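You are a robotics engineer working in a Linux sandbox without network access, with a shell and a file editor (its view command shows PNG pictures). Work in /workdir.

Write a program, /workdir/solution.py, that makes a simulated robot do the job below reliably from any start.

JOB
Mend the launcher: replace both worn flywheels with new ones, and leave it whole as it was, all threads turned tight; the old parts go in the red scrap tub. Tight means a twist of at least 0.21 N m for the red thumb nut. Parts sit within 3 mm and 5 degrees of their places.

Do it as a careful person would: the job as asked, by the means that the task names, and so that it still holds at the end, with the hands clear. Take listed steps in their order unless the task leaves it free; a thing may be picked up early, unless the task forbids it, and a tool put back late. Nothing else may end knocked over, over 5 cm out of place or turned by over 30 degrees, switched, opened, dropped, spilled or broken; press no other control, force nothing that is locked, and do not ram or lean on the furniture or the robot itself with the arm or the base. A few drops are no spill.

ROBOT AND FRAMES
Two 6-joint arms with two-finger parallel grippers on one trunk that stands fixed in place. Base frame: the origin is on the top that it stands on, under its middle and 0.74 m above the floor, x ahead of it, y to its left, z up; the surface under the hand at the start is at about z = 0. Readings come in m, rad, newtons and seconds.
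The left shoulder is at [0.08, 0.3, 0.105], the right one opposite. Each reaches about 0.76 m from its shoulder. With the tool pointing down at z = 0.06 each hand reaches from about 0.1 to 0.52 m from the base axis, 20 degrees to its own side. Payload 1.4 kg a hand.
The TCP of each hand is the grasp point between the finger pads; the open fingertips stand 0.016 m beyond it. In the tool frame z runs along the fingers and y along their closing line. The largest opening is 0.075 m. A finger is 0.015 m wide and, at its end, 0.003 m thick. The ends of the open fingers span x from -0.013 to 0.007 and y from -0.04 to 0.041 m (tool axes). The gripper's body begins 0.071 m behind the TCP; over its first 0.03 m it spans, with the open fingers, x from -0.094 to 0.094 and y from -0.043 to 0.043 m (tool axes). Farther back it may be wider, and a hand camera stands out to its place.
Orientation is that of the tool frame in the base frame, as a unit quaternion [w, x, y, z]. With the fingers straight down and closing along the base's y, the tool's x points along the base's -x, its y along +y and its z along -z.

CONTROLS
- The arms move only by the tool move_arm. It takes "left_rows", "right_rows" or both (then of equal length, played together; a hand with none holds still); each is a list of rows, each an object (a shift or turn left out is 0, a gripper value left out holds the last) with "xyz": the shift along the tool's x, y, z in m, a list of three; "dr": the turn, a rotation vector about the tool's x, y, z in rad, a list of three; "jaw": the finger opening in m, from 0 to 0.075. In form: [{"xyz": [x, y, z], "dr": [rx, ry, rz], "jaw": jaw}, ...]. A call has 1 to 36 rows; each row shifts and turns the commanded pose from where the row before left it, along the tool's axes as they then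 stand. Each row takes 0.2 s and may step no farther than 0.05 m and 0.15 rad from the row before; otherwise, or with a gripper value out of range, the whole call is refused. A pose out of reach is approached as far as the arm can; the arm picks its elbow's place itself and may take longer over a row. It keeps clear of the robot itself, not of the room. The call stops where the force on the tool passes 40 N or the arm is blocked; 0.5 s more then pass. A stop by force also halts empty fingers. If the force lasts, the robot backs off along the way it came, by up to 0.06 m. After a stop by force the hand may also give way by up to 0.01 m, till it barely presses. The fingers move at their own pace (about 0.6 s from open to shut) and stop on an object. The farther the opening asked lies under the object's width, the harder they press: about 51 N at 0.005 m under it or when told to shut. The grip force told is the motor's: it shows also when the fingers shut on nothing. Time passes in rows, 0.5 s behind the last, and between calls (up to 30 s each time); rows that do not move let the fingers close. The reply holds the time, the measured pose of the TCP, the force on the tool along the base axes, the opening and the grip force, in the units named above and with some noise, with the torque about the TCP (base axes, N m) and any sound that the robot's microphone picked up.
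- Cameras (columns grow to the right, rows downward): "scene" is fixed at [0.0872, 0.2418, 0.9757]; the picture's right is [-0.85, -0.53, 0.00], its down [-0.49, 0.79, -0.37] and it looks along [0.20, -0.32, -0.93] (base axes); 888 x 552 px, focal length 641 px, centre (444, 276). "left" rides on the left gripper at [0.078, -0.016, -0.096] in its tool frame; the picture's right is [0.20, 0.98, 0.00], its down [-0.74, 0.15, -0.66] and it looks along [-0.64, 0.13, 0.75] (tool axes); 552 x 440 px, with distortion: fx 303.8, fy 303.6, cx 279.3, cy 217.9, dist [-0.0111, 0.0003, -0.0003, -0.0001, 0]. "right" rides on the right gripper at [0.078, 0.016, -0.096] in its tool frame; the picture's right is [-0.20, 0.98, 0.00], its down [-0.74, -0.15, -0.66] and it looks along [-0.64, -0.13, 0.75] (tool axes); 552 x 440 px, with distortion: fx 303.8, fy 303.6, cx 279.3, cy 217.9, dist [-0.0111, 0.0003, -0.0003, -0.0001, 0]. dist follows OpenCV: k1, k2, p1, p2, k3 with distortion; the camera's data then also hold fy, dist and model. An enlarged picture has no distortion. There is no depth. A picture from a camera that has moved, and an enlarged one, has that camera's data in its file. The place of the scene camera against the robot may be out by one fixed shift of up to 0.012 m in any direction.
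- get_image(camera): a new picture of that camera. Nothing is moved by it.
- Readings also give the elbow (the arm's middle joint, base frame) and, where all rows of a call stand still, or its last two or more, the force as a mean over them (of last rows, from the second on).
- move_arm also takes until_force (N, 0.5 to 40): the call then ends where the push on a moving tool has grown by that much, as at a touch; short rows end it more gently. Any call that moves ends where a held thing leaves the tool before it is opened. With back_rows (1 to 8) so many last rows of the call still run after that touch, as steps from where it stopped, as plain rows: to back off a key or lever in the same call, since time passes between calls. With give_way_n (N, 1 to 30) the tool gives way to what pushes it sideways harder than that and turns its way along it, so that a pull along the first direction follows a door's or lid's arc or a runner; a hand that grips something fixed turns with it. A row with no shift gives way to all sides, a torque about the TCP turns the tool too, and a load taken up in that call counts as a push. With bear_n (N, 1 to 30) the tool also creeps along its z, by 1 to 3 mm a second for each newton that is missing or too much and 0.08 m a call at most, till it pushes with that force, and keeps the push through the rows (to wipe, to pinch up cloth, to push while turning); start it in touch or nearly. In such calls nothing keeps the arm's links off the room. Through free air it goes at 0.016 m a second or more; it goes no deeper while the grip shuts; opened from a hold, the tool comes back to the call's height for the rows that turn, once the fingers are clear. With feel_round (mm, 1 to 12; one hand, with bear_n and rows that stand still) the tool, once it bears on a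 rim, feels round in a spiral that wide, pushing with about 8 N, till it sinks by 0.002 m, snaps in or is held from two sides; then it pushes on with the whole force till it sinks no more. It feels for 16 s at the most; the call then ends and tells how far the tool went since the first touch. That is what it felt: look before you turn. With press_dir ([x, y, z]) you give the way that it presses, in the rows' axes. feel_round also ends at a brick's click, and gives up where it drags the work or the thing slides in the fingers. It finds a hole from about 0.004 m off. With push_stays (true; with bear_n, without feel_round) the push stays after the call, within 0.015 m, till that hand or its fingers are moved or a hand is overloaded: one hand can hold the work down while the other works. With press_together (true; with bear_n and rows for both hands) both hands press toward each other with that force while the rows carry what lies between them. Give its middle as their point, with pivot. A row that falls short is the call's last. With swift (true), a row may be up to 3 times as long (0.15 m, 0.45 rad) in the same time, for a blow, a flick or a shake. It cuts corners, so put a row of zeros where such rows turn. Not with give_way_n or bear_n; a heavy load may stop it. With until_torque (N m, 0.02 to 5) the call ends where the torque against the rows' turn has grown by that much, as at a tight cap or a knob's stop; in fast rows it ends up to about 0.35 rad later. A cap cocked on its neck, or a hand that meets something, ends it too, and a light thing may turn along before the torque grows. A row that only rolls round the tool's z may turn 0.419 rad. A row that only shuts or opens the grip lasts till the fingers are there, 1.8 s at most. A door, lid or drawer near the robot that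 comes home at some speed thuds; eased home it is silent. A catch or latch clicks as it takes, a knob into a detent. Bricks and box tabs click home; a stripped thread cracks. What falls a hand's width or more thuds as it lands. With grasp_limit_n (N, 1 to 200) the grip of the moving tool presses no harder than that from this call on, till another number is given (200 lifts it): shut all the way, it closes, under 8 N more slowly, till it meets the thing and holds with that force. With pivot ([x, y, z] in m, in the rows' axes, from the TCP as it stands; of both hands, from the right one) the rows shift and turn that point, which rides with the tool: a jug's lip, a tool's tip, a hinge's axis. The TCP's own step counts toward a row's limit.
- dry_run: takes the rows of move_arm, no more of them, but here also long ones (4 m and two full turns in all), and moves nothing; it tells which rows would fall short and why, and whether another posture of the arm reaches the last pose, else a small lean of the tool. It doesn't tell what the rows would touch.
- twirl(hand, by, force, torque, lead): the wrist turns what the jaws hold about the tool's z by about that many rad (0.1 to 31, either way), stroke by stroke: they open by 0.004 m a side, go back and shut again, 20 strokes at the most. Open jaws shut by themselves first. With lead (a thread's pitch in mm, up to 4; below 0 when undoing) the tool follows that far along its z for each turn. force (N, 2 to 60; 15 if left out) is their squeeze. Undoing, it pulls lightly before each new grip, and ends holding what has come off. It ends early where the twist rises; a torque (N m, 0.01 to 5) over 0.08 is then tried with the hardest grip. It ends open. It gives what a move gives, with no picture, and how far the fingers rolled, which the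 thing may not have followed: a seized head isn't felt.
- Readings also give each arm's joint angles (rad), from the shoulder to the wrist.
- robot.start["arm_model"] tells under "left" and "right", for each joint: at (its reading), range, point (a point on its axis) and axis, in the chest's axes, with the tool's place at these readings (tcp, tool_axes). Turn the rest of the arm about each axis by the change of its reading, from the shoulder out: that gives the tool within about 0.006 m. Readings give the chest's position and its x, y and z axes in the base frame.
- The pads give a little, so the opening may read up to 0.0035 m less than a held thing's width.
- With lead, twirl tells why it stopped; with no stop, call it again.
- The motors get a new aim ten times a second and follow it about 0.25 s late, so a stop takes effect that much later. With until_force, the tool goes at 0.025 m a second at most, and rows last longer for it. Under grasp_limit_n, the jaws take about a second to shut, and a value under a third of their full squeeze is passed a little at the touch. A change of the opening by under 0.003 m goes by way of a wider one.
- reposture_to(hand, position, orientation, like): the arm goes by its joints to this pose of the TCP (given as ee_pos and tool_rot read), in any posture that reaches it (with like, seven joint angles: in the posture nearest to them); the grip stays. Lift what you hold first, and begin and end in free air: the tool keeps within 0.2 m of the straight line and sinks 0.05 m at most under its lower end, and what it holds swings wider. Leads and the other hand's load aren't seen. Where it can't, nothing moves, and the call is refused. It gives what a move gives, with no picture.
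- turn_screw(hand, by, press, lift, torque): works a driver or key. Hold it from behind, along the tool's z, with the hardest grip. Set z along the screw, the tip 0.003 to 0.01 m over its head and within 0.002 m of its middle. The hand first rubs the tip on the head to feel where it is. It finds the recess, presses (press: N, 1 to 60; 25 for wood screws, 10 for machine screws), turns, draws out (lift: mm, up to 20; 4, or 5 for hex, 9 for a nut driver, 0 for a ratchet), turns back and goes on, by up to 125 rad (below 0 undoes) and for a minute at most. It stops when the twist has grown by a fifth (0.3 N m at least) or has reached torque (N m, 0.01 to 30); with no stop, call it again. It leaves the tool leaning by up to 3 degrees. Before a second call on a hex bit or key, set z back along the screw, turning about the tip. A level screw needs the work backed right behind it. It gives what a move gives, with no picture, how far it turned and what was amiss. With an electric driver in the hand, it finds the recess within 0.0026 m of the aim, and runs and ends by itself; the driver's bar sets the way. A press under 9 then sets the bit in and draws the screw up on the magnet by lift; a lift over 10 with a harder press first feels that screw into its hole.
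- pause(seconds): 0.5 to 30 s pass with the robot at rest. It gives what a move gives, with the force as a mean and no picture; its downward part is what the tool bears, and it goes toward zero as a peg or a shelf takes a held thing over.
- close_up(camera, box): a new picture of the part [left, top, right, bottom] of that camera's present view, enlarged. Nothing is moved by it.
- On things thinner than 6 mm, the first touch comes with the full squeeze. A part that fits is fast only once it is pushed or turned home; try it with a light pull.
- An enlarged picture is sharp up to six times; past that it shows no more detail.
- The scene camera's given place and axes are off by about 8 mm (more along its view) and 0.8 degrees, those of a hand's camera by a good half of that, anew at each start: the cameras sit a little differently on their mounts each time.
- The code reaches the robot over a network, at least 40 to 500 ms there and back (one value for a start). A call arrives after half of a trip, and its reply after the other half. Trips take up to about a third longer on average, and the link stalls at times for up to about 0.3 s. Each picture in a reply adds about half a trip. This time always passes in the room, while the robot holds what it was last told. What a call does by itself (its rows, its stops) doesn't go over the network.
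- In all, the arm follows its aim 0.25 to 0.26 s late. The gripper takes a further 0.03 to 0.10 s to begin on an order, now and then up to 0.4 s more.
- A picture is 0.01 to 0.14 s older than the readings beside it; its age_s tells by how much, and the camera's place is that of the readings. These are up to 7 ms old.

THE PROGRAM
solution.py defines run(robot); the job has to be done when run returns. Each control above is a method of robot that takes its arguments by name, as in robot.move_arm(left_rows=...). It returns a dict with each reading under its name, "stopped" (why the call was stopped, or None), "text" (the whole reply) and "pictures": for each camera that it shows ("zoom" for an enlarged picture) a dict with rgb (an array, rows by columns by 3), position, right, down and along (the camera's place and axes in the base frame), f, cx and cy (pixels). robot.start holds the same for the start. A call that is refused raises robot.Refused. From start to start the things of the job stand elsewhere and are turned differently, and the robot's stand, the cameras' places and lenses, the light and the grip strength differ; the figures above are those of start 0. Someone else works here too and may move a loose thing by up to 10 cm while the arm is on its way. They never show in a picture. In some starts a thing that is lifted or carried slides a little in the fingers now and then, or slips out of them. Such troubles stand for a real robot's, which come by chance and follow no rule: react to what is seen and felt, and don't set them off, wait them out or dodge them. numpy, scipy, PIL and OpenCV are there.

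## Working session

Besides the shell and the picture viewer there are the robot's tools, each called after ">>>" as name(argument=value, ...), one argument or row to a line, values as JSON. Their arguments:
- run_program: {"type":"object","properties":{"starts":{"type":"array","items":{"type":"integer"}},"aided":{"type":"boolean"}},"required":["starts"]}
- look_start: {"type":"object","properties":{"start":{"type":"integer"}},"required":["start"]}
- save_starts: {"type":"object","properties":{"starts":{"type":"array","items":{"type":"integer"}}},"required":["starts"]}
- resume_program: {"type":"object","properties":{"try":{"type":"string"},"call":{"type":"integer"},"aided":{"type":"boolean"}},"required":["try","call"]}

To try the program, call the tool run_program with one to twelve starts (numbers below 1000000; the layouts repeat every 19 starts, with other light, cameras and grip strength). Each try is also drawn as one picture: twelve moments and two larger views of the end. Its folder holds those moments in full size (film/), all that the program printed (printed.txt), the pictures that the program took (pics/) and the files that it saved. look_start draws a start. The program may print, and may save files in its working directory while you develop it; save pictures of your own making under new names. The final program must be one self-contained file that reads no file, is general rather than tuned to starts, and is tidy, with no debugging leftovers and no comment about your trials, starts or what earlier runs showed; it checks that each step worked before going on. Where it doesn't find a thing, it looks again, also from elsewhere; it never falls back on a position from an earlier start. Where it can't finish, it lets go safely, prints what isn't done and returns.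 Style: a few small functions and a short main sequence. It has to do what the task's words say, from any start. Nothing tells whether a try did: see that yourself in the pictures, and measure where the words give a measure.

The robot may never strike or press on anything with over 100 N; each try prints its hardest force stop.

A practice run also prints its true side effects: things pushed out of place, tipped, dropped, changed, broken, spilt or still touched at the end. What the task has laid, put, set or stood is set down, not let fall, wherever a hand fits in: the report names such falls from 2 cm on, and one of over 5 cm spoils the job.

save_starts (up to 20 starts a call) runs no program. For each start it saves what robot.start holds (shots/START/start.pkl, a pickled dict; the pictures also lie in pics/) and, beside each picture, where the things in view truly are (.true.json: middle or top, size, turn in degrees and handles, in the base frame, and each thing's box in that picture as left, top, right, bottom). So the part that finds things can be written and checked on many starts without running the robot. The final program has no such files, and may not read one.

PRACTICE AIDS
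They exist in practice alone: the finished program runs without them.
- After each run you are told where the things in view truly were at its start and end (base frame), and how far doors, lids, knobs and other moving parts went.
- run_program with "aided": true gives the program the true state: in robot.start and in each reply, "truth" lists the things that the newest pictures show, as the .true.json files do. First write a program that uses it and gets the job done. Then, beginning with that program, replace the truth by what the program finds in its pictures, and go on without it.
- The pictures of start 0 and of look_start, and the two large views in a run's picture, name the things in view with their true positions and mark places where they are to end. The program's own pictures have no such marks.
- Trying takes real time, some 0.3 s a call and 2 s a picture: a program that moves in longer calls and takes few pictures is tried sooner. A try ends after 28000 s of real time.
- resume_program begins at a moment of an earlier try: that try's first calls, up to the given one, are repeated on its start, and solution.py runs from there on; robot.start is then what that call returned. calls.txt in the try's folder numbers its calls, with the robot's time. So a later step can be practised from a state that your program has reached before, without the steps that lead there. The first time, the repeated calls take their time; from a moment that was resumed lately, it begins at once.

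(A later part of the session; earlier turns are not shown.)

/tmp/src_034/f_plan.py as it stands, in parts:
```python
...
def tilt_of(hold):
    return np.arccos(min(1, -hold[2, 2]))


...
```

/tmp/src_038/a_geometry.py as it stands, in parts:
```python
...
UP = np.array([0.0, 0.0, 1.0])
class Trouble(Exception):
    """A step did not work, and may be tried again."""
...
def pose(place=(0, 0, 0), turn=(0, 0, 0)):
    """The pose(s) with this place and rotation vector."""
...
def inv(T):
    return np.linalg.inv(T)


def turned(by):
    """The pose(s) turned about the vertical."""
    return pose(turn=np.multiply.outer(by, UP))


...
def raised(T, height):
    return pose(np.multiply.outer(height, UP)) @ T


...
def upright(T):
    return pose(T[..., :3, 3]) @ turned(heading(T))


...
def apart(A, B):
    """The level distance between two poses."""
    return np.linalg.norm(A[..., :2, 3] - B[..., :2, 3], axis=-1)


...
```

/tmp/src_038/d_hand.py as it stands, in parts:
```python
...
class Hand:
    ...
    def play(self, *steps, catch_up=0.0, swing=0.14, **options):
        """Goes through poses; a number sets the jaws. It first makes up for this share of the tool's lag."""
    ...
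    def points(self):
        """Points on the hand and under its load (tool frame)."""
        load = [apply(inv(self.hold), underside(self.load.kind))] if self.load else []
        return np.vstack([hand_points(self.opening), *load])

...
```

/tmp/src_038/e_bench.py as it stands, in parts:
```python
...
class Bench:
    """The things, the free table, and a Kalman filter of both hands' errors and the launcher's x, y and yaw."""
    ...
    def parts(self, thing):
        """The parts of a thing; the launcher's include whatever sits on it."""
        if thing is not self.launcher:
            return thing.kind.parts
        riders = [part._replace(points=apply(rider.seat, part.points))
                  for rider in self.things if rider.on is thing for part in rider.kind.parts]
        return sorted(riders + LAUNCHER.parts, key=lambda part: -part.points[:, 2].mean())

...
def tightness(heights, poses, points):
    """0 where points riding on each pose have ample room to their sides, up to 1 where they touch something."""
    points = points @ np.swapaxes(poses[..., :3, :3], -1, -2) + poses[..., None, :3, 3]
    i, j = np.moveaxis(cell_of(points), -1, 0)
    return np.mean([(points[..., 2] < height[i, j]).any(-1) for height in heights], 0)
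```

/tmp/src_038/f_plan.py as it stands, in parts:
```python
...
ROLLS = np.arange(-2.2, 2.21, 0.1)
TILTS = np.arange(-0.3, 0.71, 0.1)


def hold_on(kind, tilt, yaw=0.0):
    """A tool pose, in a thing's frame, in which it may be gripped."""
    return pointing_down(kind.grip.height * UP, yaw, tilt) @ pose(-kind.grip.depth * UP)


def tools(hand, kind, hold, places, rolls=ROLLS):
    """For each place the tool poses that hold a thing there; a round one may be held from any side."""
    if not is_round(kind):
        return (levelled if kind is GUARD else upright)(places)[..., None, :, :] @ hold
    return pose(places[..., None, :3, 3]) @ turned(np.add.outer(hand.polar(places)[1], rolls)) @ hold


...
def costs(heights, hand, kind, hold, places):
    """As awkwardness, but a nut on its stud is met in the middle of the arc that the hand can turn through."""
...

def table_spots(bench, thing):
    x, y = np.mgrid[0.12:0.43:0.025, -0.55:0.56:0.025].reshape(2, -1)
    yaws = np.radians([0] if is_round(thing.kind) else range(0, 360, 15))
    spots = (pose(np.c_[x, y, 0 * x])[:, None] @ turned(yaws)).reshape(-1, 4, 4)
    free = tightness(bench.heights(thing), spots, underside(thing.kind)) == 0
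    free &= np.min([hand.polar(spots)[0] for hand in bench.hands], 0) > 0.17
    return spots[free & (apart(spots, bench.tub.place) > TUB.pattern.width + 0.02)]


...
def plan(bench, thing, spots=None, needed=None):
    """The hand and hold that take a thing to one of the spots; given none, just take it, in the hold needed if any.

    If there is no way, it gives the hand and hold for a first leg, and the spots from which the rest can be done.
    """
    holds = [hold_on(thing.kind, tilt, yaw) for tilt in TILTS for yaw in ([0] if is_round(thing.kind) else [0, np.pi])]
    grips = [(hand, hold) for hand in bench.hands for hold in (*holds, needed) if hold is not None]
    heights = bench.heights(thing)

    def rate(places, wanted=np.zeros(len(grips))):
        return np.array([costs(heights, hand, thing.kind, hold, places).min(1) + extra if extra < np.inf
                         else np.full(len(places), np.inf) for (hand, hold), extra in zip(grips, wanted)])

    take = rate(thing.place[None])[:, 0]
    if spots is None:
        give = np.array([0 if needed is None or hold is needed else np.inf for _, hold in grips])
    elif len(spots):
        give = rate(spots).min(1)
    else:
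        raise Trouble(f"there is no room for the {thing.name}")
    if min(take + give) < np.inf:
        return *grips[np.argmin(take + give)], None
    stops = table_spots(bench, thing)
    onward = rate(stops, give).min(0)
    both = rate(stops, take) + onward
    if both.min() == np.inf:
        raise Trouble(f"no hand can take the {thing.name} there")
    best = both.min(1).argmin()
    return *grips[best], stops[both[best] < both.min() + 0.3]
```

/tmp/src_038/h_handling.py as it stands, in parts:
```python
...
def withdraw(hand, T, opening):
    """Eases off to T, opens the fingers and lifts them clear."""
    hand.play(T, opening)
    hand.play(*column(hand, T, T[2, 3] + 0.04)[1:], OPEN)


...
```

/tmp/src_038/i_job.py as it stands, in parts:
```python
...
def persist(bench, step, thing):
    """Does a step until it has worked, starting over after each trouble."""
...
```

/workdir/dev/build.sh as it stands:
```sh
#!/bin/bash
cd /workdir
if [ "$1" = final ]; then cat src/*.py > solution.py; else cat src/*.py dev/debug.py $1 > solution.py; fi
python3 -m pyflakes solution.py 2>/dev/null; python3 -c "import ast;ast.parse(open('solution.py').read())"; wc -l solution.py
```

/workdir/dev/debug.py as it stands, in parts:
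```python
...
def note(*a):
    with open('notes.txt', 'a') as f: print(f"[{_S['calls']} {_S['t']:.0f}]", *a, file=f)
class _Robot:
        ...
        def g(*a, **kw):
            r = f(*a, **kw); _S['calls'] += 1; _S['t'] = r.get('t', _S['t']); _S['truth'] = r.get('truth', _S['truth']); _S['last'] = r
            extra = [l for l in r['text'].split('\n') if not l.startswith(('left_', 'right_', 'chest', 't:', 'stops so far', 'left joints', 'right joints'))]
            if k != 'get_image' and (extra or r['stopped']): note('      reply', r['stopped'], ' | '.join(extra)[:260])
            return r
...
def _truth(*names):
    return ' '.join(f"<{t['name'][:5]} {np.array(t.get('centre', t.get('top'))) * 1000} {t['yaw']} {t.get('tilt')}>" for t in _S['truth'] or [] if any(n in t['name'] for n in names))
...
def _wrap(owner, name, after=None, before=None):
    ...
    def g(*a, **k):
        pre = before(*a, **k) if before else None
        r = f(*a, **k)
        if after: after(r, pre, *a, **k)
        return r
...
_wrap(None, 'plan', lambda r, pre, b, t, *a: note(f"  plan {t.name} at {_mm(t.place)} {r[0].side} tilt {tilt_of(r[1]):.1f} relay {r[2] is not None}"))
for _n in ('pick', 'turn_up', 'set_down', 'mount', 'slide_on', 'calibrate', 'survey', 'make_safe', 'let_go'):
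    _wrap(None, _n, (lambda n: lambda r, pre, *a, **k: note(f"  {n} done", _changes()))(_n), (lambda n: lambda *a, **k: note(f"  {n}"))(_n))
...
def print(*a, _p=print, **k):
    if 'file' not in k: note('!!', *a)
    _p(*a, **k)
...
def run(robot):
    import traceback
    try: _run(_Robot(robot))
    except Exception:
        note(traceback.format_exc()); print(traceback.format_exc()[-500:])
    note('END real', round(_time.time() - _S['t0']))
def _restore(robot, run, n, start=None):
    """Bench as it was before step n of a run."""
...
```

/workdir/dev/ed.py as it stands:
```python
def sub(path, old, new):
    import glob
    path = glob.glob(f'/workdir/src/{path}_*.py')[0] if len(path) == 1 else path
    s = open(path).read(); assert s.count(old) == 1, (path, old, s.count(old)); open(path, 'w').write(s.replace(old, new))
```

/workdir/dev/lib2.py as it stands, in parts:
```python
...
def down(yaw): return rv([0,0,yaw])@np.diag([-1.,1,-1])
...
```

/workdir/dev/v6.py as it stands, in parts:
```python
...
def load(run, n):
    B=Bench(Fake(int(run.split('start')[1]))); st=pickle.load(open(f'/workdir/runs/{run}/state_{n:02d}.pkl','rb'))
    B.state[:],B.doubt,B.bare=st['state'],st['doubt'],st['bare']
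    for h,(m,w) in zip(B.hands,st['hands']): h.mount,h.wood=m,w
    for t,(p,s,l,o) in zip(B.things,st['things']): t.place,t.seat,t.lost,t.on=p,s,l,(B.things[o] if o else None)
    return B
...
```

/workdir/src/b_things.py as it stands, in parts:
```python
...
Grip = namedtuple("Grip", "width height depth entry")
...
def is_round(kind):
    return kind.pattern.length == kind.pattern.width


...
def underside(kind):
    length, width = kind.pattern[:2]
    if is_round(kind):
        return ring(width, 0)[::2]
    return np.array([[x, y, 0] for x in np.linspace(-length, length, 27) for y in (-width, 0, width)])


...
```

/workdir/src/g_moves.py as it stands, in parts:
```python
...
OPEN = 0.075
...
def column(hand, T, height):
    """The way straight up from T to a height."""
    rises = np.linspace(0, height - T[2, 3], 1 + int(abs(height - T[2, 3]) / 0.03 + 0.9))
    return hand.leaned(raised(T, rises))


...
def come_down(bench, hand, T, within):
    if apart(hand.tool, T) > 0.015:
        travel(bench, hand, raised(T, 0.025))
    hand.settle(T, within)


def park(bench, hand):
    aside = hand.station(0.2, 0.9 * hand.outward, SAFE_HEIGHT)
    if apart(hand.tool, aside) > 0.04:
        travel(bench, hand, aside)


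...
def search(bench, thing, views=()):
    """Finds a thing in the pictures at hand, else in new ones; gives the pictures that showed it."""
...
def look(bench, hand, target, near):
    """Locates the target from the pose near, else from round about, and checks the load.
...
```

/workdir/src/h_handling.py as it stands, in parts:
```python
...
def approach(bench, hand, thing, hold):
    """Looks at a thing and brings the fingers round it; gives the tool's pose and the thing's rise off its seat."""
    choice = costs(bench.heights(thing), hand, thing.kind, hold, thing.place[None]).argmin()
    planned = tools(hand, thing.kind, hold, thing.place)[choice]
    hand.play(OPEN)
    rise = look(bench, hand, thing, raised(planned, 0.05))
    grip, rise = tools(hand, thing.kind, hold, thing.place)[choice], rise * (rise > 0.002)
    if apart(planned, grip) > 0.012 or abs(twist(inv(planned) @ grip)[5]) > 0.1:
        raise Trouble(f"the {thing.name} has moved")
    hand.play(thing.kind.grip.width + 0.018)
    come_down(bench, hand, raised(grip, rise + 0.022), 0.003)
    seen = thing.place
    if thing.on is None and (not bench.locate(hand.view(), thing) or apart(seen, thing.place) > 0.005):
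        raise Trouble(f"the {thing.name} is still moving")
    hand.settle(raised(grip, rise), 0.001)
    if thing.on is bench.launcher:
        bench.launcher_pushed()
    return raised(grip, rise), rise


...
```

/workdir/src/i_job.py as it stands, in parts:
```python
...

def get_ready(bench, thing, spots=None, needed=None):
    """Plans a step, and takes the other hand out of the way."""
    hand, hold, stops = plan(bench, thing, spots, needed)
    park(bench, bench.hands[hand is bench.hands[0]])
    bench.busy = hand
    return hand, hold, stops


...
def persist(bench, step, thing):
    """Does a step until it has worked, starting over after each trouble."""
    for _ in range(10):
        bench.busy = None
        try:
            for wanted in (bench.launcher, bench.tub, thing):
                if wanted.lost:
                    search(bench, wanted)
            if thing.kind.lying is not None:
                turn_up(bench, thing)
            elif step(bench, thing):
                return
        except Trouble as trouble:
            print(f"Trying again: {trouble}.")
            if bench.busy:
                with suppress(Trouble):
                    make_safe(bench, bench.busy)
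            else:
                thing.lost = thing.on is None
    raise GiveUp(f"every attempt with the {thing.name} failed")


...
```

```bash
cd /workdir; python3 - <<'EOF'
exec(open('/workdir/dev/ed.py').read())
sub('h', 'is still moving")', 'is not where it was just seen")')
EOF
dev/build.sh final; cp -r src /tmp/src_044; cat exp/drops2.py; for r in runs/032* runs/033*; do echo "$(basename $r | cut -c10-) D$(grep -c DROP $r/notes.txt) $(grep '!! Trying\|!! Stop' $r/notes.txt | sed 's/.*!! //; s/Trying again: //; s/(.*//; s/Not done.*//' | cut -c1-44 | uniq -c | awk '{$1=$1; printf "%s; ", $0}')"; done | grep Stop | cut -c1-330
```

```text
1496 solution.py
import random as _rnd
_R = _rnd.Random(); _D = dict(left=None, n=0, per={})
_PROB = dict(guard=1.0, other=0.0)
def _arm_drop(r, pre, bench, hand, thing, hold):
    k = _D['per'].get(_S['n'], 0)
    _D['left'] = None; _D['b'] = bench
    if k < (2 if thing.kind is GUARD else 1) and _R.random() < _PROB['guard' if thing.kind is GUARD else 'other']:
        _D['left'] = 1; _D['r'] = _R.uniform(0.005, 0.09)
_wrap(None, 'pick', _arm_drop)
_play0 = Hand.play
def _play_drop(hand, *steps, **k):
    if hand.load is not None and _D['left'] is not None and not any(np.isscalar(s) for s in steps):
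        d = np.array([abs((inv(_D['b'].launcher.place) @ s_ @ inv(hand.hold))[1, 3]) for s_ in steps]) - _D['r']
        cross = np.flatnonzero(d[:-1] * d[1:] <= 0)
        if len(cross):
            n = int(cross[0]) + 1 + _R.randint(0, 1); _D['left'] = None; _D['per'][_S['n']] = _D['per'].get(_S['n'], 0) + 1
            if n: _play0(hand, *steps[:n], **k)
            _play0(hand, min(OPEN, hand.opening + 0.012)); _play0(hand, hand.tool, hand.tool, hand.tool, hand.tool); hand.robot.get_image(camera='scene')
            note('!! DROP', hand.load.name, 'from', _mm(hand.tool).round(), _truth(hand.load.name, 'launcher b'))
            hand.opening = 0.06 if hand.load.kind is not NUT else 0.045
            raise Stopped('induced drop')
    return _play0(hand, *steps, **k)
Hand.play = _play_drop
_wrap(Bench, 'find', lambda r, pre, b, v, t: note('!! FIND', t.name, r, t.place is not None and (_mm(t.place).round(), round(np.degrees(heading(t.place))), round(np.degrees(np.arccos(min(1, t.place[2, 2])))), t.on and t.on.name)) if _S['n'] > 1 else None)
20 D1 1 induced drop.; 7 no hand can take the guard there.; 1 Stopping: every attempt with the guard faile; 
23 D1 1 induced drop.; 7 no hand can take the thumb nut there.; 1 Stopping: every attempt with the thumb nut f; 
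29 D1 1 induced drop.; 7 the new flywheel is not where it was.; 1 Stopping: every attempt with the new flywhee; 
30 D2 2 induced drop.; 7 no hand can take the thumb nut there.; 1 Stopping: every attempt with the thumb nut f; 
31 D2 2 induced drop.; 3 the new flywheel is not where it was.; 1 the new flywheel has moved.; 3 the new flywheel is still moving.; 1 Stopping: every attempt with the new flywhee; 
32 D1 1 induced drop.; 4 the new flywheel is not where it was.; 1 Stopping: the new flywheel is not to be foun; 
35 D3 2 induced drop.; 1 the guard has moved.; 1 induced drop.; 2 the worn flywheel is not where it was.; 2 no hand can take the worn flywheel there.; 1 Stopping: the worn flywheel is not to be fou; 
38 D2 2 induced drop.; 7 the worn flywheel is not where it was.; 1 Stopping: every attempt with the worn flywhe; 
39 D1 1 induced drop.; 1 the guard has moved.; 1 no hand can take the guard there.; 2 the guard is not where it was.; 1 the guard has moved.; 1 no hand can take the guard there.; 1 the guard has moved.; 1 Stopping: every attempt with the guard faile; 
40 D2 1 induced drop.; 1 the new flywheel has moved.; 1 induced drop.; 7 no hand can take the guard there.; 1 Stopping: every attempt with the guard faile; 
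42 D2 1 induced drop.; 1 the guard has moved.; 1 induced drop.; 5 no hand can take the guard there.; 1 Stopping: every attempt with the guard faile; 
46 D3 3 induced drop.; 6 no hand can take the guard there.; 1 Stopping: every attempt with the guard faile; 
48 D1 1 induced drop.; 7 no hand can take the guard there.; 1 Stopping: every attempt with the guard faile; 
50 D2 2 induced drop.; 6 no hand can take the guard there.; 1 Stopping: every attempt with the guard faile; 
51 D1 1 induced drop.; 7 no hand can take the guard there.; 1 Stopping: every attempt with the guard faile; 
53 D1 1 the right hand was stopped; 1 induced drop.; 7 no hand can take the guard there.; 1 Stopping: every attempt with the guard faile; 
55 D3 1 induced drop.; 2 no hand can take the guard there.; 1 induced drop.; 2 the guard is caught.; 1 induced drop.; 1 the right hand was stopped; 1 the guard has moved.; 1 the right hand does not get to its place.; 1 no hand can take the guard there.; 1 Stopping: every attempt with the guard faile; 
57 D1 1 induced drop.; 7 no hand can take the guard there.; 1 Stopping: every attempt with the guard faile; 
```

```bash
cd /workdir; cat > dev/x3.py <<'EOF'
import re,sys,numpy as np,glob
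for r in sorted(glob.glob('/workdir/runs/03[23]*')):
    L=open(r+'/notes.txt').read().split('\n');D=[i for i,l in enumerate(L) if 'DROP guard' in l]
    for i in D:
        t={m[0][:5]:(np.array(m[1].split(),float),float(m[2]),m[3]) for m in re.findall(r'<(.*?) \[(.*?)\] (\S+) (\S+)>',L[i])}
        if 'wheel' not in t or 'launc' not in t: print(r[-2:],L[i][:150]);continue
        (g,gy,gt),(p,py,pt)=t['wheel'],t['launc'];a=np.radians(py);d=g-p
        f=next((l for l in L[i:] if 'FIND' in l),'');nx=next((l for l in L[i:] if '!! Trying' in l and 'induced' not in l or 'pick done' in l),'')
        print(r[-2:],L[i].split()[0][1:],'along %4.0f out %4.0f z %3.0f dyaw %4.0f tilt %s'%(d[0]*np.cos(a)+d[1]*np.sin(a),-d[0]*np.sin(a)+d[1]*np.cos(a),g[2],(gy-py+90)%180-90,gt),'| true',g[:2],'found',re.sub(r'\s+',' ',f.split('FIND guard')[-1].replace('array',''))[:48],'|',nx.split('] ')[1][:38])
EOF
python3 dev/x3.py
```

```text
20 187 along   61 out  -80 z  11 dyaw    1 tilt 17 | true [317.  59.] found  True (([319., 58., 5.]), 83, 0, None) | !! Trying again: no hand can take the 
22 235 along    1 out   -0 z 104 dyaw    0 tilt 0 | true [ 383. -303.] found  True (([ 386., -305., 99.]), 97, 0, None) |   pick done <wheel 381 -301 144 y-82 t
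22 290 along   -0 out   -1 z 104 dyaw    0 tilt 0 | true [ 382. -302.] found  True (([ 386., -305., 98.]), 97, 0, None) |   pick done <wheel 383 -302 142 y-82 t
26 161 along    1 out    0 z 104 dyaw    0 tilt 0 | true [235.  -5.] found  True (([235., -5., 98.]), 76, 0, None) |   pick done <wheel 235 -5 149 y-104 t0
26 372 along -300 out  -60 z   4 dyaw   -2 tilt 0 | true [249. 302.] found  True (([248., 305., -4.]), 75, 0, None) |   pick done <wheel 246 302 36 y-106 t0
26 436 along   -0 out    0 z 104 dyaw   -1 tilt 0 | true [235.  -4.] found  True (([235., -4., 97.]), 76, 0, None) |   pick done <wheel 234 -6 149 y-104 t0
28 197 along   11 out  139 z   4 dyaw   -2 tilt 0 | true [384. 148.] found  True (([392., 152., -5.]), 120, 0, None) |   pick done <wheel 384 148 33 y-60 t1>
35 192 along  -60 out  171 z   4 dyaw  -20 tilt 0 | true [390. 200.] found  True (([396., 202., -3.]), 89, 0, None) |   pick done <wheel 386 200 34 y-91 t1>
35 253 along  -59 out  170 z   4 dyaw  -19 tilt 0 | true [390. 199.] found  True (([395., 201., -3.]), 90, 0, None) | !! Trying again: the guard has moved.
36 175 along -126 out -139 z   4 dyaw  -38 tilt 0 | true [253. 199.] found  True (([250., 200., -2.]), 48, 0, None) |   pick done <wheel 250 199 35 y-132 t1
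38 174 along   -1 out  130 z   4 dyaw   -1 tilt 0 | true [342.  73.] found  True (([343., 76., -2.]), 81, 0, None) |   pick done <wheel 341 73 36 y-99 t0>
39 188 along   11 out  -44 z  66 dyaw    0 tilt 46 | true [360. 104.] found  True (([309., 81., 111.]), 82, 0, None) | !! Trying again: the guard has moved.
40 168 along  -11 out -131 z   4 dyaw    8 tilt 180 | true [202.  97.] found  True (([187., 108., -6.]), 54, 0, None) |   pick done <new f 222 220 10 y49 t0> 
40 378 along    2 out -100 z   4 dyaw   -5 tilt 180 | true [216.  66.] found  True (([205., 71., -2.]), 41, 0, None) | !! Trying again: no hand can take the 
42 179 along    0 out    0 z 104 dyaw    0 tilt 0 | true [227.  75.] found  True (([230., 74., 100.]), 93, 0, None) | !! Trying again: the guard has moved.
42 251 along  -58 out   75 z  21 dyaw   14 tilt 177 | true [299. 137.] found  True (([303., 139., 15.]), 107, 0, None) | !! Trying again: no hand can take the 
43 288 along  -58 out  100 z   4 dyaw    9 tilt 0 | true [325. 138.] found  True (([324., 137., -1.]), 100, 0, None) |   pick done <wheel 317 143 32 y-79 t2>
43 349 along  -51 out   80 z  11 dyaw    0 tilt 17 | true [305. 131.] found  True (([302., 131., 6.]), 92, 18, None) | !! Trying again: the left hand was sto
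44 190 along   44 out -136 z   4 dyaw    6 tilt 0 | true [151.  34.] found  True (([157., 37., -6.]), 86, 0, None) |   pick done <wheel 152 33 34 y-93 t0>
44 382 along   69 out -115 z   4 dyaw   -8 tilt 0 | true [168.   6.] found  True (([176., 4., 0.]), 73, 0, None) |   pick done <wheel 166 9 34 y-107 t1>
44 439 along   -0 out -158 z   4 dyaw    0 tilt 0 | true [136.  81.] found  True (([141., 91., -8.]), 80, 0, None) | !! Trying again: the guard has moved.
46 185 along  -94 out  101 z   4 dyaw    3 tilt 0 | true [306. 176.] found  True (([315., 178., -1.]), 103, 0, None) |   pick done <wheel 305 177 34 y-76 t1>
46 361 along    8 out  170 z   4 dyaw  -29 tilt 0 | true [393.  90.] found  True (([403., 92., -1.]), 72, 0, None) |   pick done <wheel 392 91 31 y-108 t1>
46 417 along    4 out   95 z   4 dyaw    3 tilt 0 | true [319.  79.] found  True (([330., 87., -4.]), 104, 0, None) | !! Trying again: no hand can take the 
48 188 along   20 out   92 z   4 dyaw    2 tilt 180 | true [308. -58.] found  True (([319., -58., -4.]), 74, 0, None) | !! Trying again: no hand can take the 
50 171 along    0 out    0 z 104 dyaw    0 tilt 0 | true [300. -76.] found  True (([301., -80., 99.]), 148, 0, None) |   pick done <wheel 299 -77 145 y-31 t0
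50 227 along  -14 out  106 z   4 dyaw    3 tilt 180 | true [344.  21.] found  True (([345., 14., -3.]), 150, 0, None) | !! Trying again: no hand can take the 
51 164 along  -10 out  -92 z  15 dyaw    3 tilt 24 | true [249.  58.] found  True (([244., 52., 12.]), 119, 24, None) | !! Trying again: no hand can take the 
53 193 along   31 out  -57 z  45 dyaw   -1 tilt 16 | true [225.   1.] found  True (([225., 0., 41.]), 105, 16, None) | !! Trying again: no hand can take the 
55 179 along  -91 out  -71 z  19 dyaw  -17 tilt 3 | true [318. 160.] found  True (([317., 155., 14.]), 70, 0, None) | !! Trying again: no hand can take the 
55 432 along   25 out  -90 z  42 dyaw  -76 tilt 23 | true [292.  44.] found  True (([291., 43., 37.]), 11, 23, None) | !! Trying again: the guard is caught.
55 528 along   50 out  -74 z  49 dyaw  -50 tilt 29 | true [303.  13.] found  True (([301., 13., 45.]), 36, 28, None) | !! Trying again: the right hand was st
57 184 along  -51 out   95 z   4 dyaw   -4 tilt 0 | true [312. 130.] found  True (([312., 131., 2.]), 79, 0, None) | !! Trying again: no hand can take the 
```

```bash
cd /workdir; cat > /tmp/e.py <<'EOF'
exec(open('/workdir/dev/ed.py').read())
sub('f', '''TILTS = np.arange(-0.3, 0.71, 0.1)
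''', '''TILTS = np.arange(-0.3, 0.71, 0.1)
DRAGS = np.concatenate([length * turned(np.radians(range(0, 360, 20)))[:, :3, 0] for length in (0.02, 0.035, 0.05)])
''')
sub('f', '''def tools(hand, kind''', '''def grips_on(bench, kind, needed=None):
    """The hands and holds to choose from."""
    holds = [hold_on(kind, tilt, yaw) for tilt in TILTS for yaw in ([0] if is_round(kind) else [0, np.pi])]
    return [(hand, hold) for hand in bench.hands for hold in (*holds, needed) if hold is not None]


def tools(hand, kind''')
sub('f', '''    holds = [hold_on(thing.kind, tilt, yaw) for tilt in TILTS for yaw in ([0] if is_round(thing.kind) else [0, np.pi])]
    grips = [(hand, hold) for hand in bench.hands for hold in (*holds, needed) if hold is not None]
    heights = bench.heights(thing)
''', '''    grips, heights = grips_on(bench, thing.kind, needed), bench.heights(thing)
''')
sub('f', '''def table_spots(bench''', '''def least_costs(bench, thing, places):
    """The cost of the easiest way to take a thing from each of the places."""
    heights, kind = bench.heights(thing), thing.kind
    return np.min([costs(heights, hand, kind, hold, places).min(1) for hand, hold in grips_on(bench, kind)], 0)


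def table_spots(bench''')
open('/workdir/src/f_plan.py', 'a').write('''

def plan_drag(bench, thing):
    """The hand, its pose with the shut fingertips on a thing's top, and the shift that gives the thing most room."""
    heights, ends = bench.heights(thing), pose(DRAGS) @ thing.place
    flat = raised(upright(ends), -thing.place[2, 3])
    crowding = tightness(heights, flat[:, None] @ pose(underside(thing.kind)), np.zeros((1, 3))).mean(1)
    after = np.minimum(least_costs(bench, thing, flat), 5) + 20 * crowding + 20 * apart(ends, thing.place)
    pressed = thing.kind._replace(grip=Grip(0, thing.kind.parts[-1].points[:, 2].max(), 0.016, 0))
    grips = grips_on(bench, pressed)
    cost = np.array([costs(heights, hand, pressed, hold, np.array([thing.place, *ends])) for hand, hold in grips])
    cost = cost[:, :1] + cost[:, 1:] + after[:, None]
    if cost.min() == np.inf:
        raise Trouble(f"no finger can get at the {thing.name}")
    grip, drag, roll = np.unravel_index(cost.argmin(), cost.shape)
    hand, hold = grips[grip]
    return hand, tools(hand, pressed, hold, thing.place)[roll], DRAGS[drag]
''')
sub('i', '''def get_ready(bench, thing, spots=None, needed=None):
    """Plans a step, and takes the other hand out of the way."""
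    hand, hold, stops = plan(bench, thing, spots, needed)
    park(bench, bench.hands[hand is bench.hands[0]])
    bench.busy = hand
    return hand, hold, stops
''', '''def give_way_to(bench, hand):
    park(bench, bench.hands[hand is bench.hands[0]])
    bench.busy = hand


def get_ready(bench, thing, spots=None, needed=None):
    """Plans a step, and takes the other hand out of the way."""
    hand, hold, stops = plan(bench, thing, spots, needed)
    give_way_to(bench, hand)
    return hand, hold, stops


def is_hemmed_in(bench, thing, limit):
    loose = thing.kind.grip is not None and thing.on is None
    return loose and least_costs(bench, thing, thing.place[None])[0] >= limit


def draw_out(bench, thing):
    """Draws a thing that the fingers cannot get round into the open, with their tips pressed on its top."""
    hand, touch, shift = plan_drag(bench, thing)
    give_way_to(bench, hand)
    hand.play(OPEN)
    before = thing.place
    look(bench, hand, thing, raised(touch, 0.05))
    if apart(before, thing.place) > 0.02:
        raise Trouble(f"the {thing.name} has moved")
    touch = pose(thing.place[:3, 3] - before[:3, 3]) @ touch
    hand.play(0)
    come_down(bench, hand, raised(touch, 0.012), 0.002)
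    thing.lost = True
    hand.play(*(pose(share * shift - 0.01 * UP) @ touch for share in np.clip(np.arange(-0.2, 1.3, 0.1), 0, 1)))
    hand.play(*column(hand, pose(shift) @ touch, touch[2, 3] + 0.04))
''')
sub('i', '''    for _ in range(10):
        bench.busy = None
''', '''    for attempt in range(12):
        bench.busy = None
''')
sub('i', '''            if thing.kind.lying is not None:
                turn_up''', '''            if is_hemmed_in(bench, thing, np.inf if attempt < 4 else 2):
                draw_out(bench, thing)
            elif thing.kind.lying is not None:
                turn_up''')
sub('/workdir/dev/debug.py', "for _n in ('pick', 'turn_up',", "_wrap(None, 'plan_drag', lambda r, pre, b, t: note('!! DRAG', t.name, r[0].side, 'tilt', round(tilt_of(r[1]), 1), (r[2] * 1000).round()))\nfor _n in ('pick', 'draw_out', 'turn_up',")
EOF
python3 /tmp/e.py; awk 'length>120 {print FILENAME": "FNR}' src/*.py
cat > dev/x4.py <<'EOF'
exec(open('/workdir/dev/v6.py').read().split("if __name__")[0])
import re
for r in sorted(glob.glob('/workdir/runs/03[23]*')):
    L=open(r+'/notes.txt').read().split('\n');n=0;run=r.split('/')[-1]
    for i,l in enumerate(L):
        m=re.search(r'MOVE (\d+)',l)
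        if m:n=int(m[1])
        if 'DROP' not in l: continue
        f=next((l for l in L[i:] if 'FIND' in l),'');m=re.search(r'\[(.*?)\]\)?, (-?\d+), (\d+)',f.split('FIND')[-1])
        if not m: continue
        B=load(run,n);th=([None]+B.nuts+[B.guard]+B.worn+B.new+[B.guard]+B.nuts)[n];th.on=None
        th.place=pose(np.array(m[1].split(','),float)/1000,np.radians(float(m[2]))*UP);c=least_costs(B,th,th.place[None])[0]
        if c<2: continue
        t0=time.time()
        try:
            h,T,s=plan_drag(B,th);e=pose(s)@th.place;e[2,3]=0;o=f'{h.side} tilt {tilt_of(T):.1f} shift in launcher frame {(s@B.launcher.place[:3,:3]*1000).round()[:2]} after {least_costs(B,th,e[None])[0]:.1f}'
        except Trouble as e: o=str(e)
        print(run[-2:],l.split()[0][1:],th.name,(inv(B.launcher.place)@th.place)[:3,3].round(3),round(c,1),o,round(time.time()-t0,1))
EOF
timeout 500 python3 dev/x4.py
```

```text
20 187 guard [-0.057  0.082  0.006] inf left tilt 0.0 shift in launcher frame [10. 49.] after 0.2 0.5
23 105 thumb nut [-0.033  0.033  0.002] inf no finger can get at the thumb nut 2.2
28 517 thumb nut [-0.111  0.008  0.119] 2.7 right tilt 0.3 shift in launcher frame [-50.   2.] after 2.7 1.6
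30 221 thumb nut [0.099 0.011 0.101] inf left tilt 0.0 shift in launcher frame [50. -6.] after 3.4 1.7
32 224 new flywheel [ 0.052 -0.001 -0.002] inf no finger can get at the new flywheel 1.8
35 350 worn flywheel [-0.132 -0.031  0.001] 2.4 right tilt 0.0 shift in launcher frame [-43. -26.] after 0.6 2.1
40 378 guard [ 0.     0.098 -0.001] inf left tilt 0.0 shift in launcher frame [10. 33.] after 0.1 0.4
42 251 guard [ 0.062 -0.075  0.015] 3.2 left tilt 0.0 shift in launcher frame [ -2. -50.] after 0.0 0.4
43 288 guard [ 0.057 -0.1   -0.001] 2.6 left tilt 0.0 shift in launcher frame [-13. -33.] after 0.0 0.4
43 349 guard [ 0.052 -0.078  0.006] inf left tilt 0.0 shift in launcher frame [ -1. -50.] after 0.2 0.4
46 185 guard [ 0.096 -0.099 -0.001] 2.2 left tilt 0.0 shift in launcher frame [ 10. -17.] after 0.3 0.4
46 417 guard [ 0.001 -0.097 -0.004] inf left tilt 0.0 shift in launcher frame [ -7. -34.] after 0.1 0.5
48 188 guard [-0.015 -0.095 -0.005] inf right tilt 0.1 shift in launcher frame [ 42. -26.] after 1.0 0.4
50 227 guard [ 0.011 -0.104 -0.003] inf right tilt 0.0 shift in launcher frame [  1. -20.] after 0.2 0.5
51 164 guard [0.003 0.095 0.012] inf right tilt 0.0 shift in launcher frame [ 5. 50.] after 0.0 0.4
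53 193 guard [-0.028  0.055  0.041] inf right tilt 0.0 shift in launcher frame [-4. 50.] after 1.2 0.4
55 179 guard [0.09  0.07  0.015] 2.6 left tilt 0.0 shift in launcher frame [29. 40.] after 0.6 0.4
57 184 guard [ 0.053 -0.092  0.002] inf left tilt 0.0 shift in launcher frame [ 16. -31.] after 0.0 0.4
```

```bash
cd /workdir; cat > exp/d57.py <<'EOF'
def _run(robot):
    bench = _restore(robot, '033_start57', 3); g = bench.guard
    g.on, g.place, g.lost = None, raised(g.place, -0.1), True
    for h in bench.hands: withdraw(h, h.tool, OPEN)
    persist(bench, set_aside, g)
    note('!! END', _truth('guard', 'base'))
EOF
dev/build.sh exp/d57.py; sed -n 182,186p runs/033_start57/calls.txt
```

```text
1678 solution.py
182 427.0 s move_arm
183 428.6 s move_arm
184 428.7 s get_image
185 430.0 s move_arm
186 431.3 s move_arm
```

>>> resume_program(
  try="033_start57",
  call=184,
  aided=true,
)

```text
start 57: the program ran to its end; ended at 759 s after 160 calls; force stops 1, the hardest at 40 N; side effects: none; picture: runs/045_start57/film.png
truly, at the start (base frame, m): launcher base middle [0.213, 0.09, 0.062], turned -98.0 degrees; wheel guard middle [0.213, 0.09, 0.104], turned -98.0 degrees; new flywheel middle [0.403, -0.105, 0.01], turned -115.0 degrees; new flywheel middle [0.414, 0.004, 0.01], turned -38.0 degrees; red thumb nut middle [0.228, 0.199, 0.115], turned -98.0 degrees; red thumb nut middle [0.198, -0.019, 0.115], turned -98.0 degrees; worn flywheel middle [0.22, 0.14, 0.069], turned -98.0 degrees; worn flywheel middle [0.206, 0.039, 0.069], turned -98.0 degrees; scrap tub middle [0.332, -0.245, 0.018], turned -90.0 degrees; drum gear middle [0.422, -0.405, 0.018], turned -79.0 degrees; double gear middle [0.337, -0.415, 0.01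], turned -73.0 degrees; steel axle middle [0.252, -0.42, 0.035], turned -90.0 degrees; steel axle middle [0.252, -0.45, 0.035], turned -90.0 degrees; double gear middle [0.412, -0.495, 0.01], turned -56.0 degrees; crank pinion middle [0.332, -0.5, 0.028], turned -90.0 degrees; axle block middle [0.252, -0.465, 0.011], turned -90.0 degrees
truly, at the end (base frame, m): launcher base middle [0.212, 0.091, 0.062], turned -97.0 degrees; wheel guard middle [0.369, 0.147, 0.004], turned -105.0 degrees; new flywheel middle [0.403, -0.105, 0.01], turned -115.0 degrees; new flywheel middle [0.414, 0.004, 0.01], turned -38.0 degrees; red thumb nut middle [0.195, -0.128, 0.007], turned -33.0 degrees; steel axle middle [0.252, -0.45, 0.035], turned -90.0 degrees; steel axle middle [0.252, -0.48, 0.035], turned -90.0 degrees; steel axle middle [0.252, -0.42, 0.035], turned -90.0 degrees; steel axle middle [0.252, -0.51, 0.035], turned -90.0 degrees; axle block middle [0.252, -0.465, 0.011], turned -90.0 degrees; crank pinion middle [0.332, -0.5, 0.028], turned -90.0 degrees; double gear middle [0.337, -0.415, 0.01], turned -73.0 degrees; double gear middle [0.412, -0.495, 0.01], turned -56.0 degrees; drum gear middle [0.422, -0.405, 0.018], turned -79.0 degrees; scrap tub middle [0.332, -0.245, 0.018], turned -90.0 degrees; launcher leaflet middle [0.63, -0.108, 0.133], turned -89.0 degrees
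Trying again: the left hand was stopped (stopped in row 3 (left hand): the force on the tool passed its limit at 40 N (the readings are from after the stop); the commanded pose is now the measured one).
```

```bash
cd /workdir; grep '!!\|draw_out\|pick done' runs/045_start57/notes.txt | cut -c1-170 | head -20; grep -B8 -m1 'draw_out done' runs/045_start57/notes.txt | cut -c1-170
```

```text
[46 497] !! FIND guard True posture 0 {0: None} [314. 130.  -1.] 79 0 None
[46 497]   draw_out
[46 497] !! DRAG guard left tilt 0.0 [33. 12.  0.]
[52 538] !! Trying again: the left hand was stopped (stopped in row 3 (left hand): the force on the tool passed its limit at 40 N (the readings are from after the stop); 
[95 601] !! FIND guard True posture 0 {0: None} [313. 131.  -1.] 79 0 None
[95 601]   draw_out
[95 601] !! DRAG guard left tilt 0.0 [33. 12.  0.]
[102 645]   draw_out done <wheel 332 132 4 y-101 t0>
[143 705] !! FIND guard True posture 0 {0: None} [329. 133.  13.] 79 0 None
[152 749]   pick done <wheel 329 133 34 y-101 t1>
[160 759] !! END <launc [212.  91.  62.] -97.0 0> <wheel [369. 147.   4.] -105.0 0>
[95 601] !! DRAG guard left tilt 0.0 [33. 12.  0.]
[96 632]       l 1 at [184.9 456.5 189.5] miss [0. 0. 0.] [0. 0. 0.] f [ 0.2 -0.5  0.1] m -0.01 w 75.1 g 0.0
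[97 636]       l 20 at [314.3 132.   75.8] miss [-1.6 -1.  -2.7] [ 0.6  0.5 -0.2] f [ 1.5 -0.7  1.7] m 0.0 w 75.1 g 0.2
[98 636]     locate guard l98 144/154,144/154 sd=1.8 at [313.81 133.36  -0.01] yaw 79.3 lean [0. 0.] d=[1.1  2.33 0.73]
[99 638]       l 1 at [313.7 131.8  74.3] miss [0. 0. 0.] [0. 0. 0.] f [0.2 0.6 0.3] m 0.01 w 0.0 g 39.2
[100 640]       l 5 at [314.4 132.4  37.9] miss [-0.6  1.  -2.2] [ 0.2  0.2 -0. ] f [-0.6 -0.3  0.2] m 0.06 w 0.0 g 39.6
[101 644]       l 15 at [339.5 138.6  23.2] miss [ 7.2  6.8 -9.4] [ 1.8 -1.2  0.5] f [-2.4 -0.4  4.6] m 0.04 w 0.0 g 39.1
[102 645]       l 3 at [344.7 143.5  59.9] miss [2.  1.8 3.9] [ 0.3 -0.7  0.3] f [-1.4 -0.5 -2.4] m -0.03 w 0.0 g 39.4
[102 645]   draw_out done <wheel 332 132 4 y-101 t0>
```

```bash
cd /workdir; grep -A12 -m1 '!! DRAG' runs/045_start57/notes.txt | cut -c1-150;  grep -A12  '^\[143 705\] !! FIND' runs/045_start57/notes.txt | cut -c1-150
```

```text
[46 497] !! DRAG guard left tilt 0.0 [33. 12.  0.]
[47 528]       l 1 at [184.8 456.5 190.1] miss [0. 0. 0.] [0. 0. 0.] f [-0.5 -0.3 -0.5] m 0.01 w 75.1 g 0.1
[48 533]       l 20 at [314.9 129.9  76. ] miss [-1.4 -0.  -3. ] [ 0.5  0.3 -0.3] f [ 0.7 -0.2  1.9] m 0.06 w 75.1 g 0.0
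[49 533]     locate guard l49 142/154,142/154 sd=1.8 at [313.63 133.08  -0.05] yaw 79.2 lean [0. 0.] d=[0.09 3.23 0.82]
[50 535]       l 1 at [314.6 129.9  74.7] miss [0. 0. 0.] [0. 0. 0.] f [-0.1  0.1  0.2] m 0.0 w 0.0 g 36.6
[51 537]       l 5 at [313.4 131.9  36.4] miss [ 0.2  1.2 -0.7] [ 0.2 -0.1  0.1] f [0.2 0.6 1.2] m 0.03 w 0.0 g 36.3
[52 538]       reply stopped in row 3 (left hand): the force on the tool passed its limit at 40 N (the readings are from after the stop); the commande
[52 538] !! Trying again: the left hand was stopped (stopped in row 3 (left hand): the force on the tool passed its limit at 40 N (the readings are fr
[52 538]   make_safe
[53 539]       l 2 at [312.9 131.6  23.2] miss [-0.4 -0.6  0.2] [-0.1  0.1 -0.1] f [-0.1 -0.6 -0.2] m 0.01 w 11.9 g 0.1
[54 541]       l 3 at [312.1 131.8  61. ] miss [ 0.4 -0.9  2.4] [-0.2 -0.2  0. ] f [-1.1 -0.4 -0.9] m 0.01 w 75.1 g 0.1
[54 541]   make_safe done <doubl 412 -495 10 y-56 t0>
[54 541]   survey
[143 705] !! FIND guard True posture 0 {0: None} [329. 133.  13.] 79 0 None
[143 705]   plan guard at [329.37 133.49  12.64] left tilt 0.0 relay False
[143 705]   pick
[144 736]       l 1 at [183.7 457.3 190. ] miss [0. 0. 0.] [0. 0. 0.] f [-0.3 -0.6 -0.4] m -0.02 w 75.1 g 0.0
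[145 740]       l 19 at [329.4 133.9  83.5] miss [-0.1 -0.4 -3.4] [ 0.4  0.3 -0.1] f [ 2.  -0.2  1.4] m -0.03 w 75.1 g 0.1
[146 740]     locate guard l146 148/148,149/149 sd=1.8 at [333.54 133.76  -0.05] yaw 79.4 lean [0. 0.] d=[  4.18   0.27 -12.69]
[147 742]       l 1 at [329.6 134.1  81.7] miss [0. 0. 0.] [0. 0. 0.] f [-1.1  0.9 -0.3] m 0.01 w 69.9 g 0.1
[148 744]       l 5 at [334.6 132.7  42.3] miss [-1.1  1.1 -2.8] [ 0.2  0.2 -0.1] f [-0.1  0.1  1.4] m 0.0 w 69.9 g 0.0
[149 744]     locate guard l149 174/174,174/174 sd=1.8 at [334.4  134.93   0.11] yaw 79.6 lean [0. 0.] d=[0.86 1.17 0.17]
[150 746]       l 5 at [333.8 133.7  17.9] miss [-0.3  0.1 -0.5] [-0.1  0.2  0.1] f [0.9 0.2 0.5] m -0.02 w 69.9 g 0.1
[151 748]       l 1 at [333.9 133.9  16.6] miss [0. 0. 0.] [0. 0. 0.] f [ 1.3 -0.1  2. ] m 0.02 w 51.3 g 50.7
[152 749]       l 2 at [330.8 135.   46.7] miss [ 2.8 -1.3  7.7] [-0.3 -0.6 -0. ] f [-0.4  0.5 -3. ] m 0.02 w 51.3 g 51.1
[152 749]   pick done <wheel 329 133 34 y-101 t1>
```

```bash
cd /workdir; cat > /tmp/e.py <<'EOF'
exec(open('/workdir/dev/ed.py').read())
sub('i', '''    hand.play(*(pose(share * shift - 0.01 * UP) @ touch for share in np.clip(np.arange(-0.2, 1.3, 0.1), 0, 1)))
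    hand.play(*column(hand, pose(shift) @ touch, touch[2, 3] + 0.04))
''', '''    down = raised(touch, np.arange(0.008, -0.014, -0.003))
    along = pose(np.outer([*np.arange(0, 1.3, 0.1), 1.3, 1.3], shift)) @ down[-1]
    hand.play(*down, *along)
    hand.play(*column(hand, hand.tool, touch[2, 3] + 0.04))
''')
EOF
python3 /tmp/e.py
sed -e "s/_PROB = dict(guard=1.0, other=0.0)/_PROB = dict(guard=1.0, other=0.35)/" -e "s/if k < (2 if thing.kind is GUARD else 1) and/if k < 1 and (thing.kind is GUARD or thing.on is bench.launcher or is_seat(pose(hand.tool[:3, 3]))) and/" -e "s/_D\['r'\] = _R.uniform(0.005, 0.09)/_D['r'] = _R.uniform(0.005, 0.09) if thing.kind is GUARD else _R.uniform(0.06, 0.085)/" -e '$d' exp/drops2.py > exp/drops3.py
cat >> exp/drops3.py <<'EOF'
def _run(robot):
    bench = Bench(robot); g = bench.guard
    for s in [(get_bearings, bench.launcher), *((set_aside, t) for t in (*bench.nuts, g)), (scrap, bench.worn[0]), (fit_on, g)]:
        try: persist(bench, *s)
        except GiveUp as e: print('Stopping', e); break
    note('!! END', _truth('guard', 'base'))
_print1 = print
def print(*a, **k):
    if 'file' in k: _print1(*a, **k)
    else: note('!!', *a)
EOF
dev/build.sh exp/drops3.py
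```

```text
1707 solution.py
```

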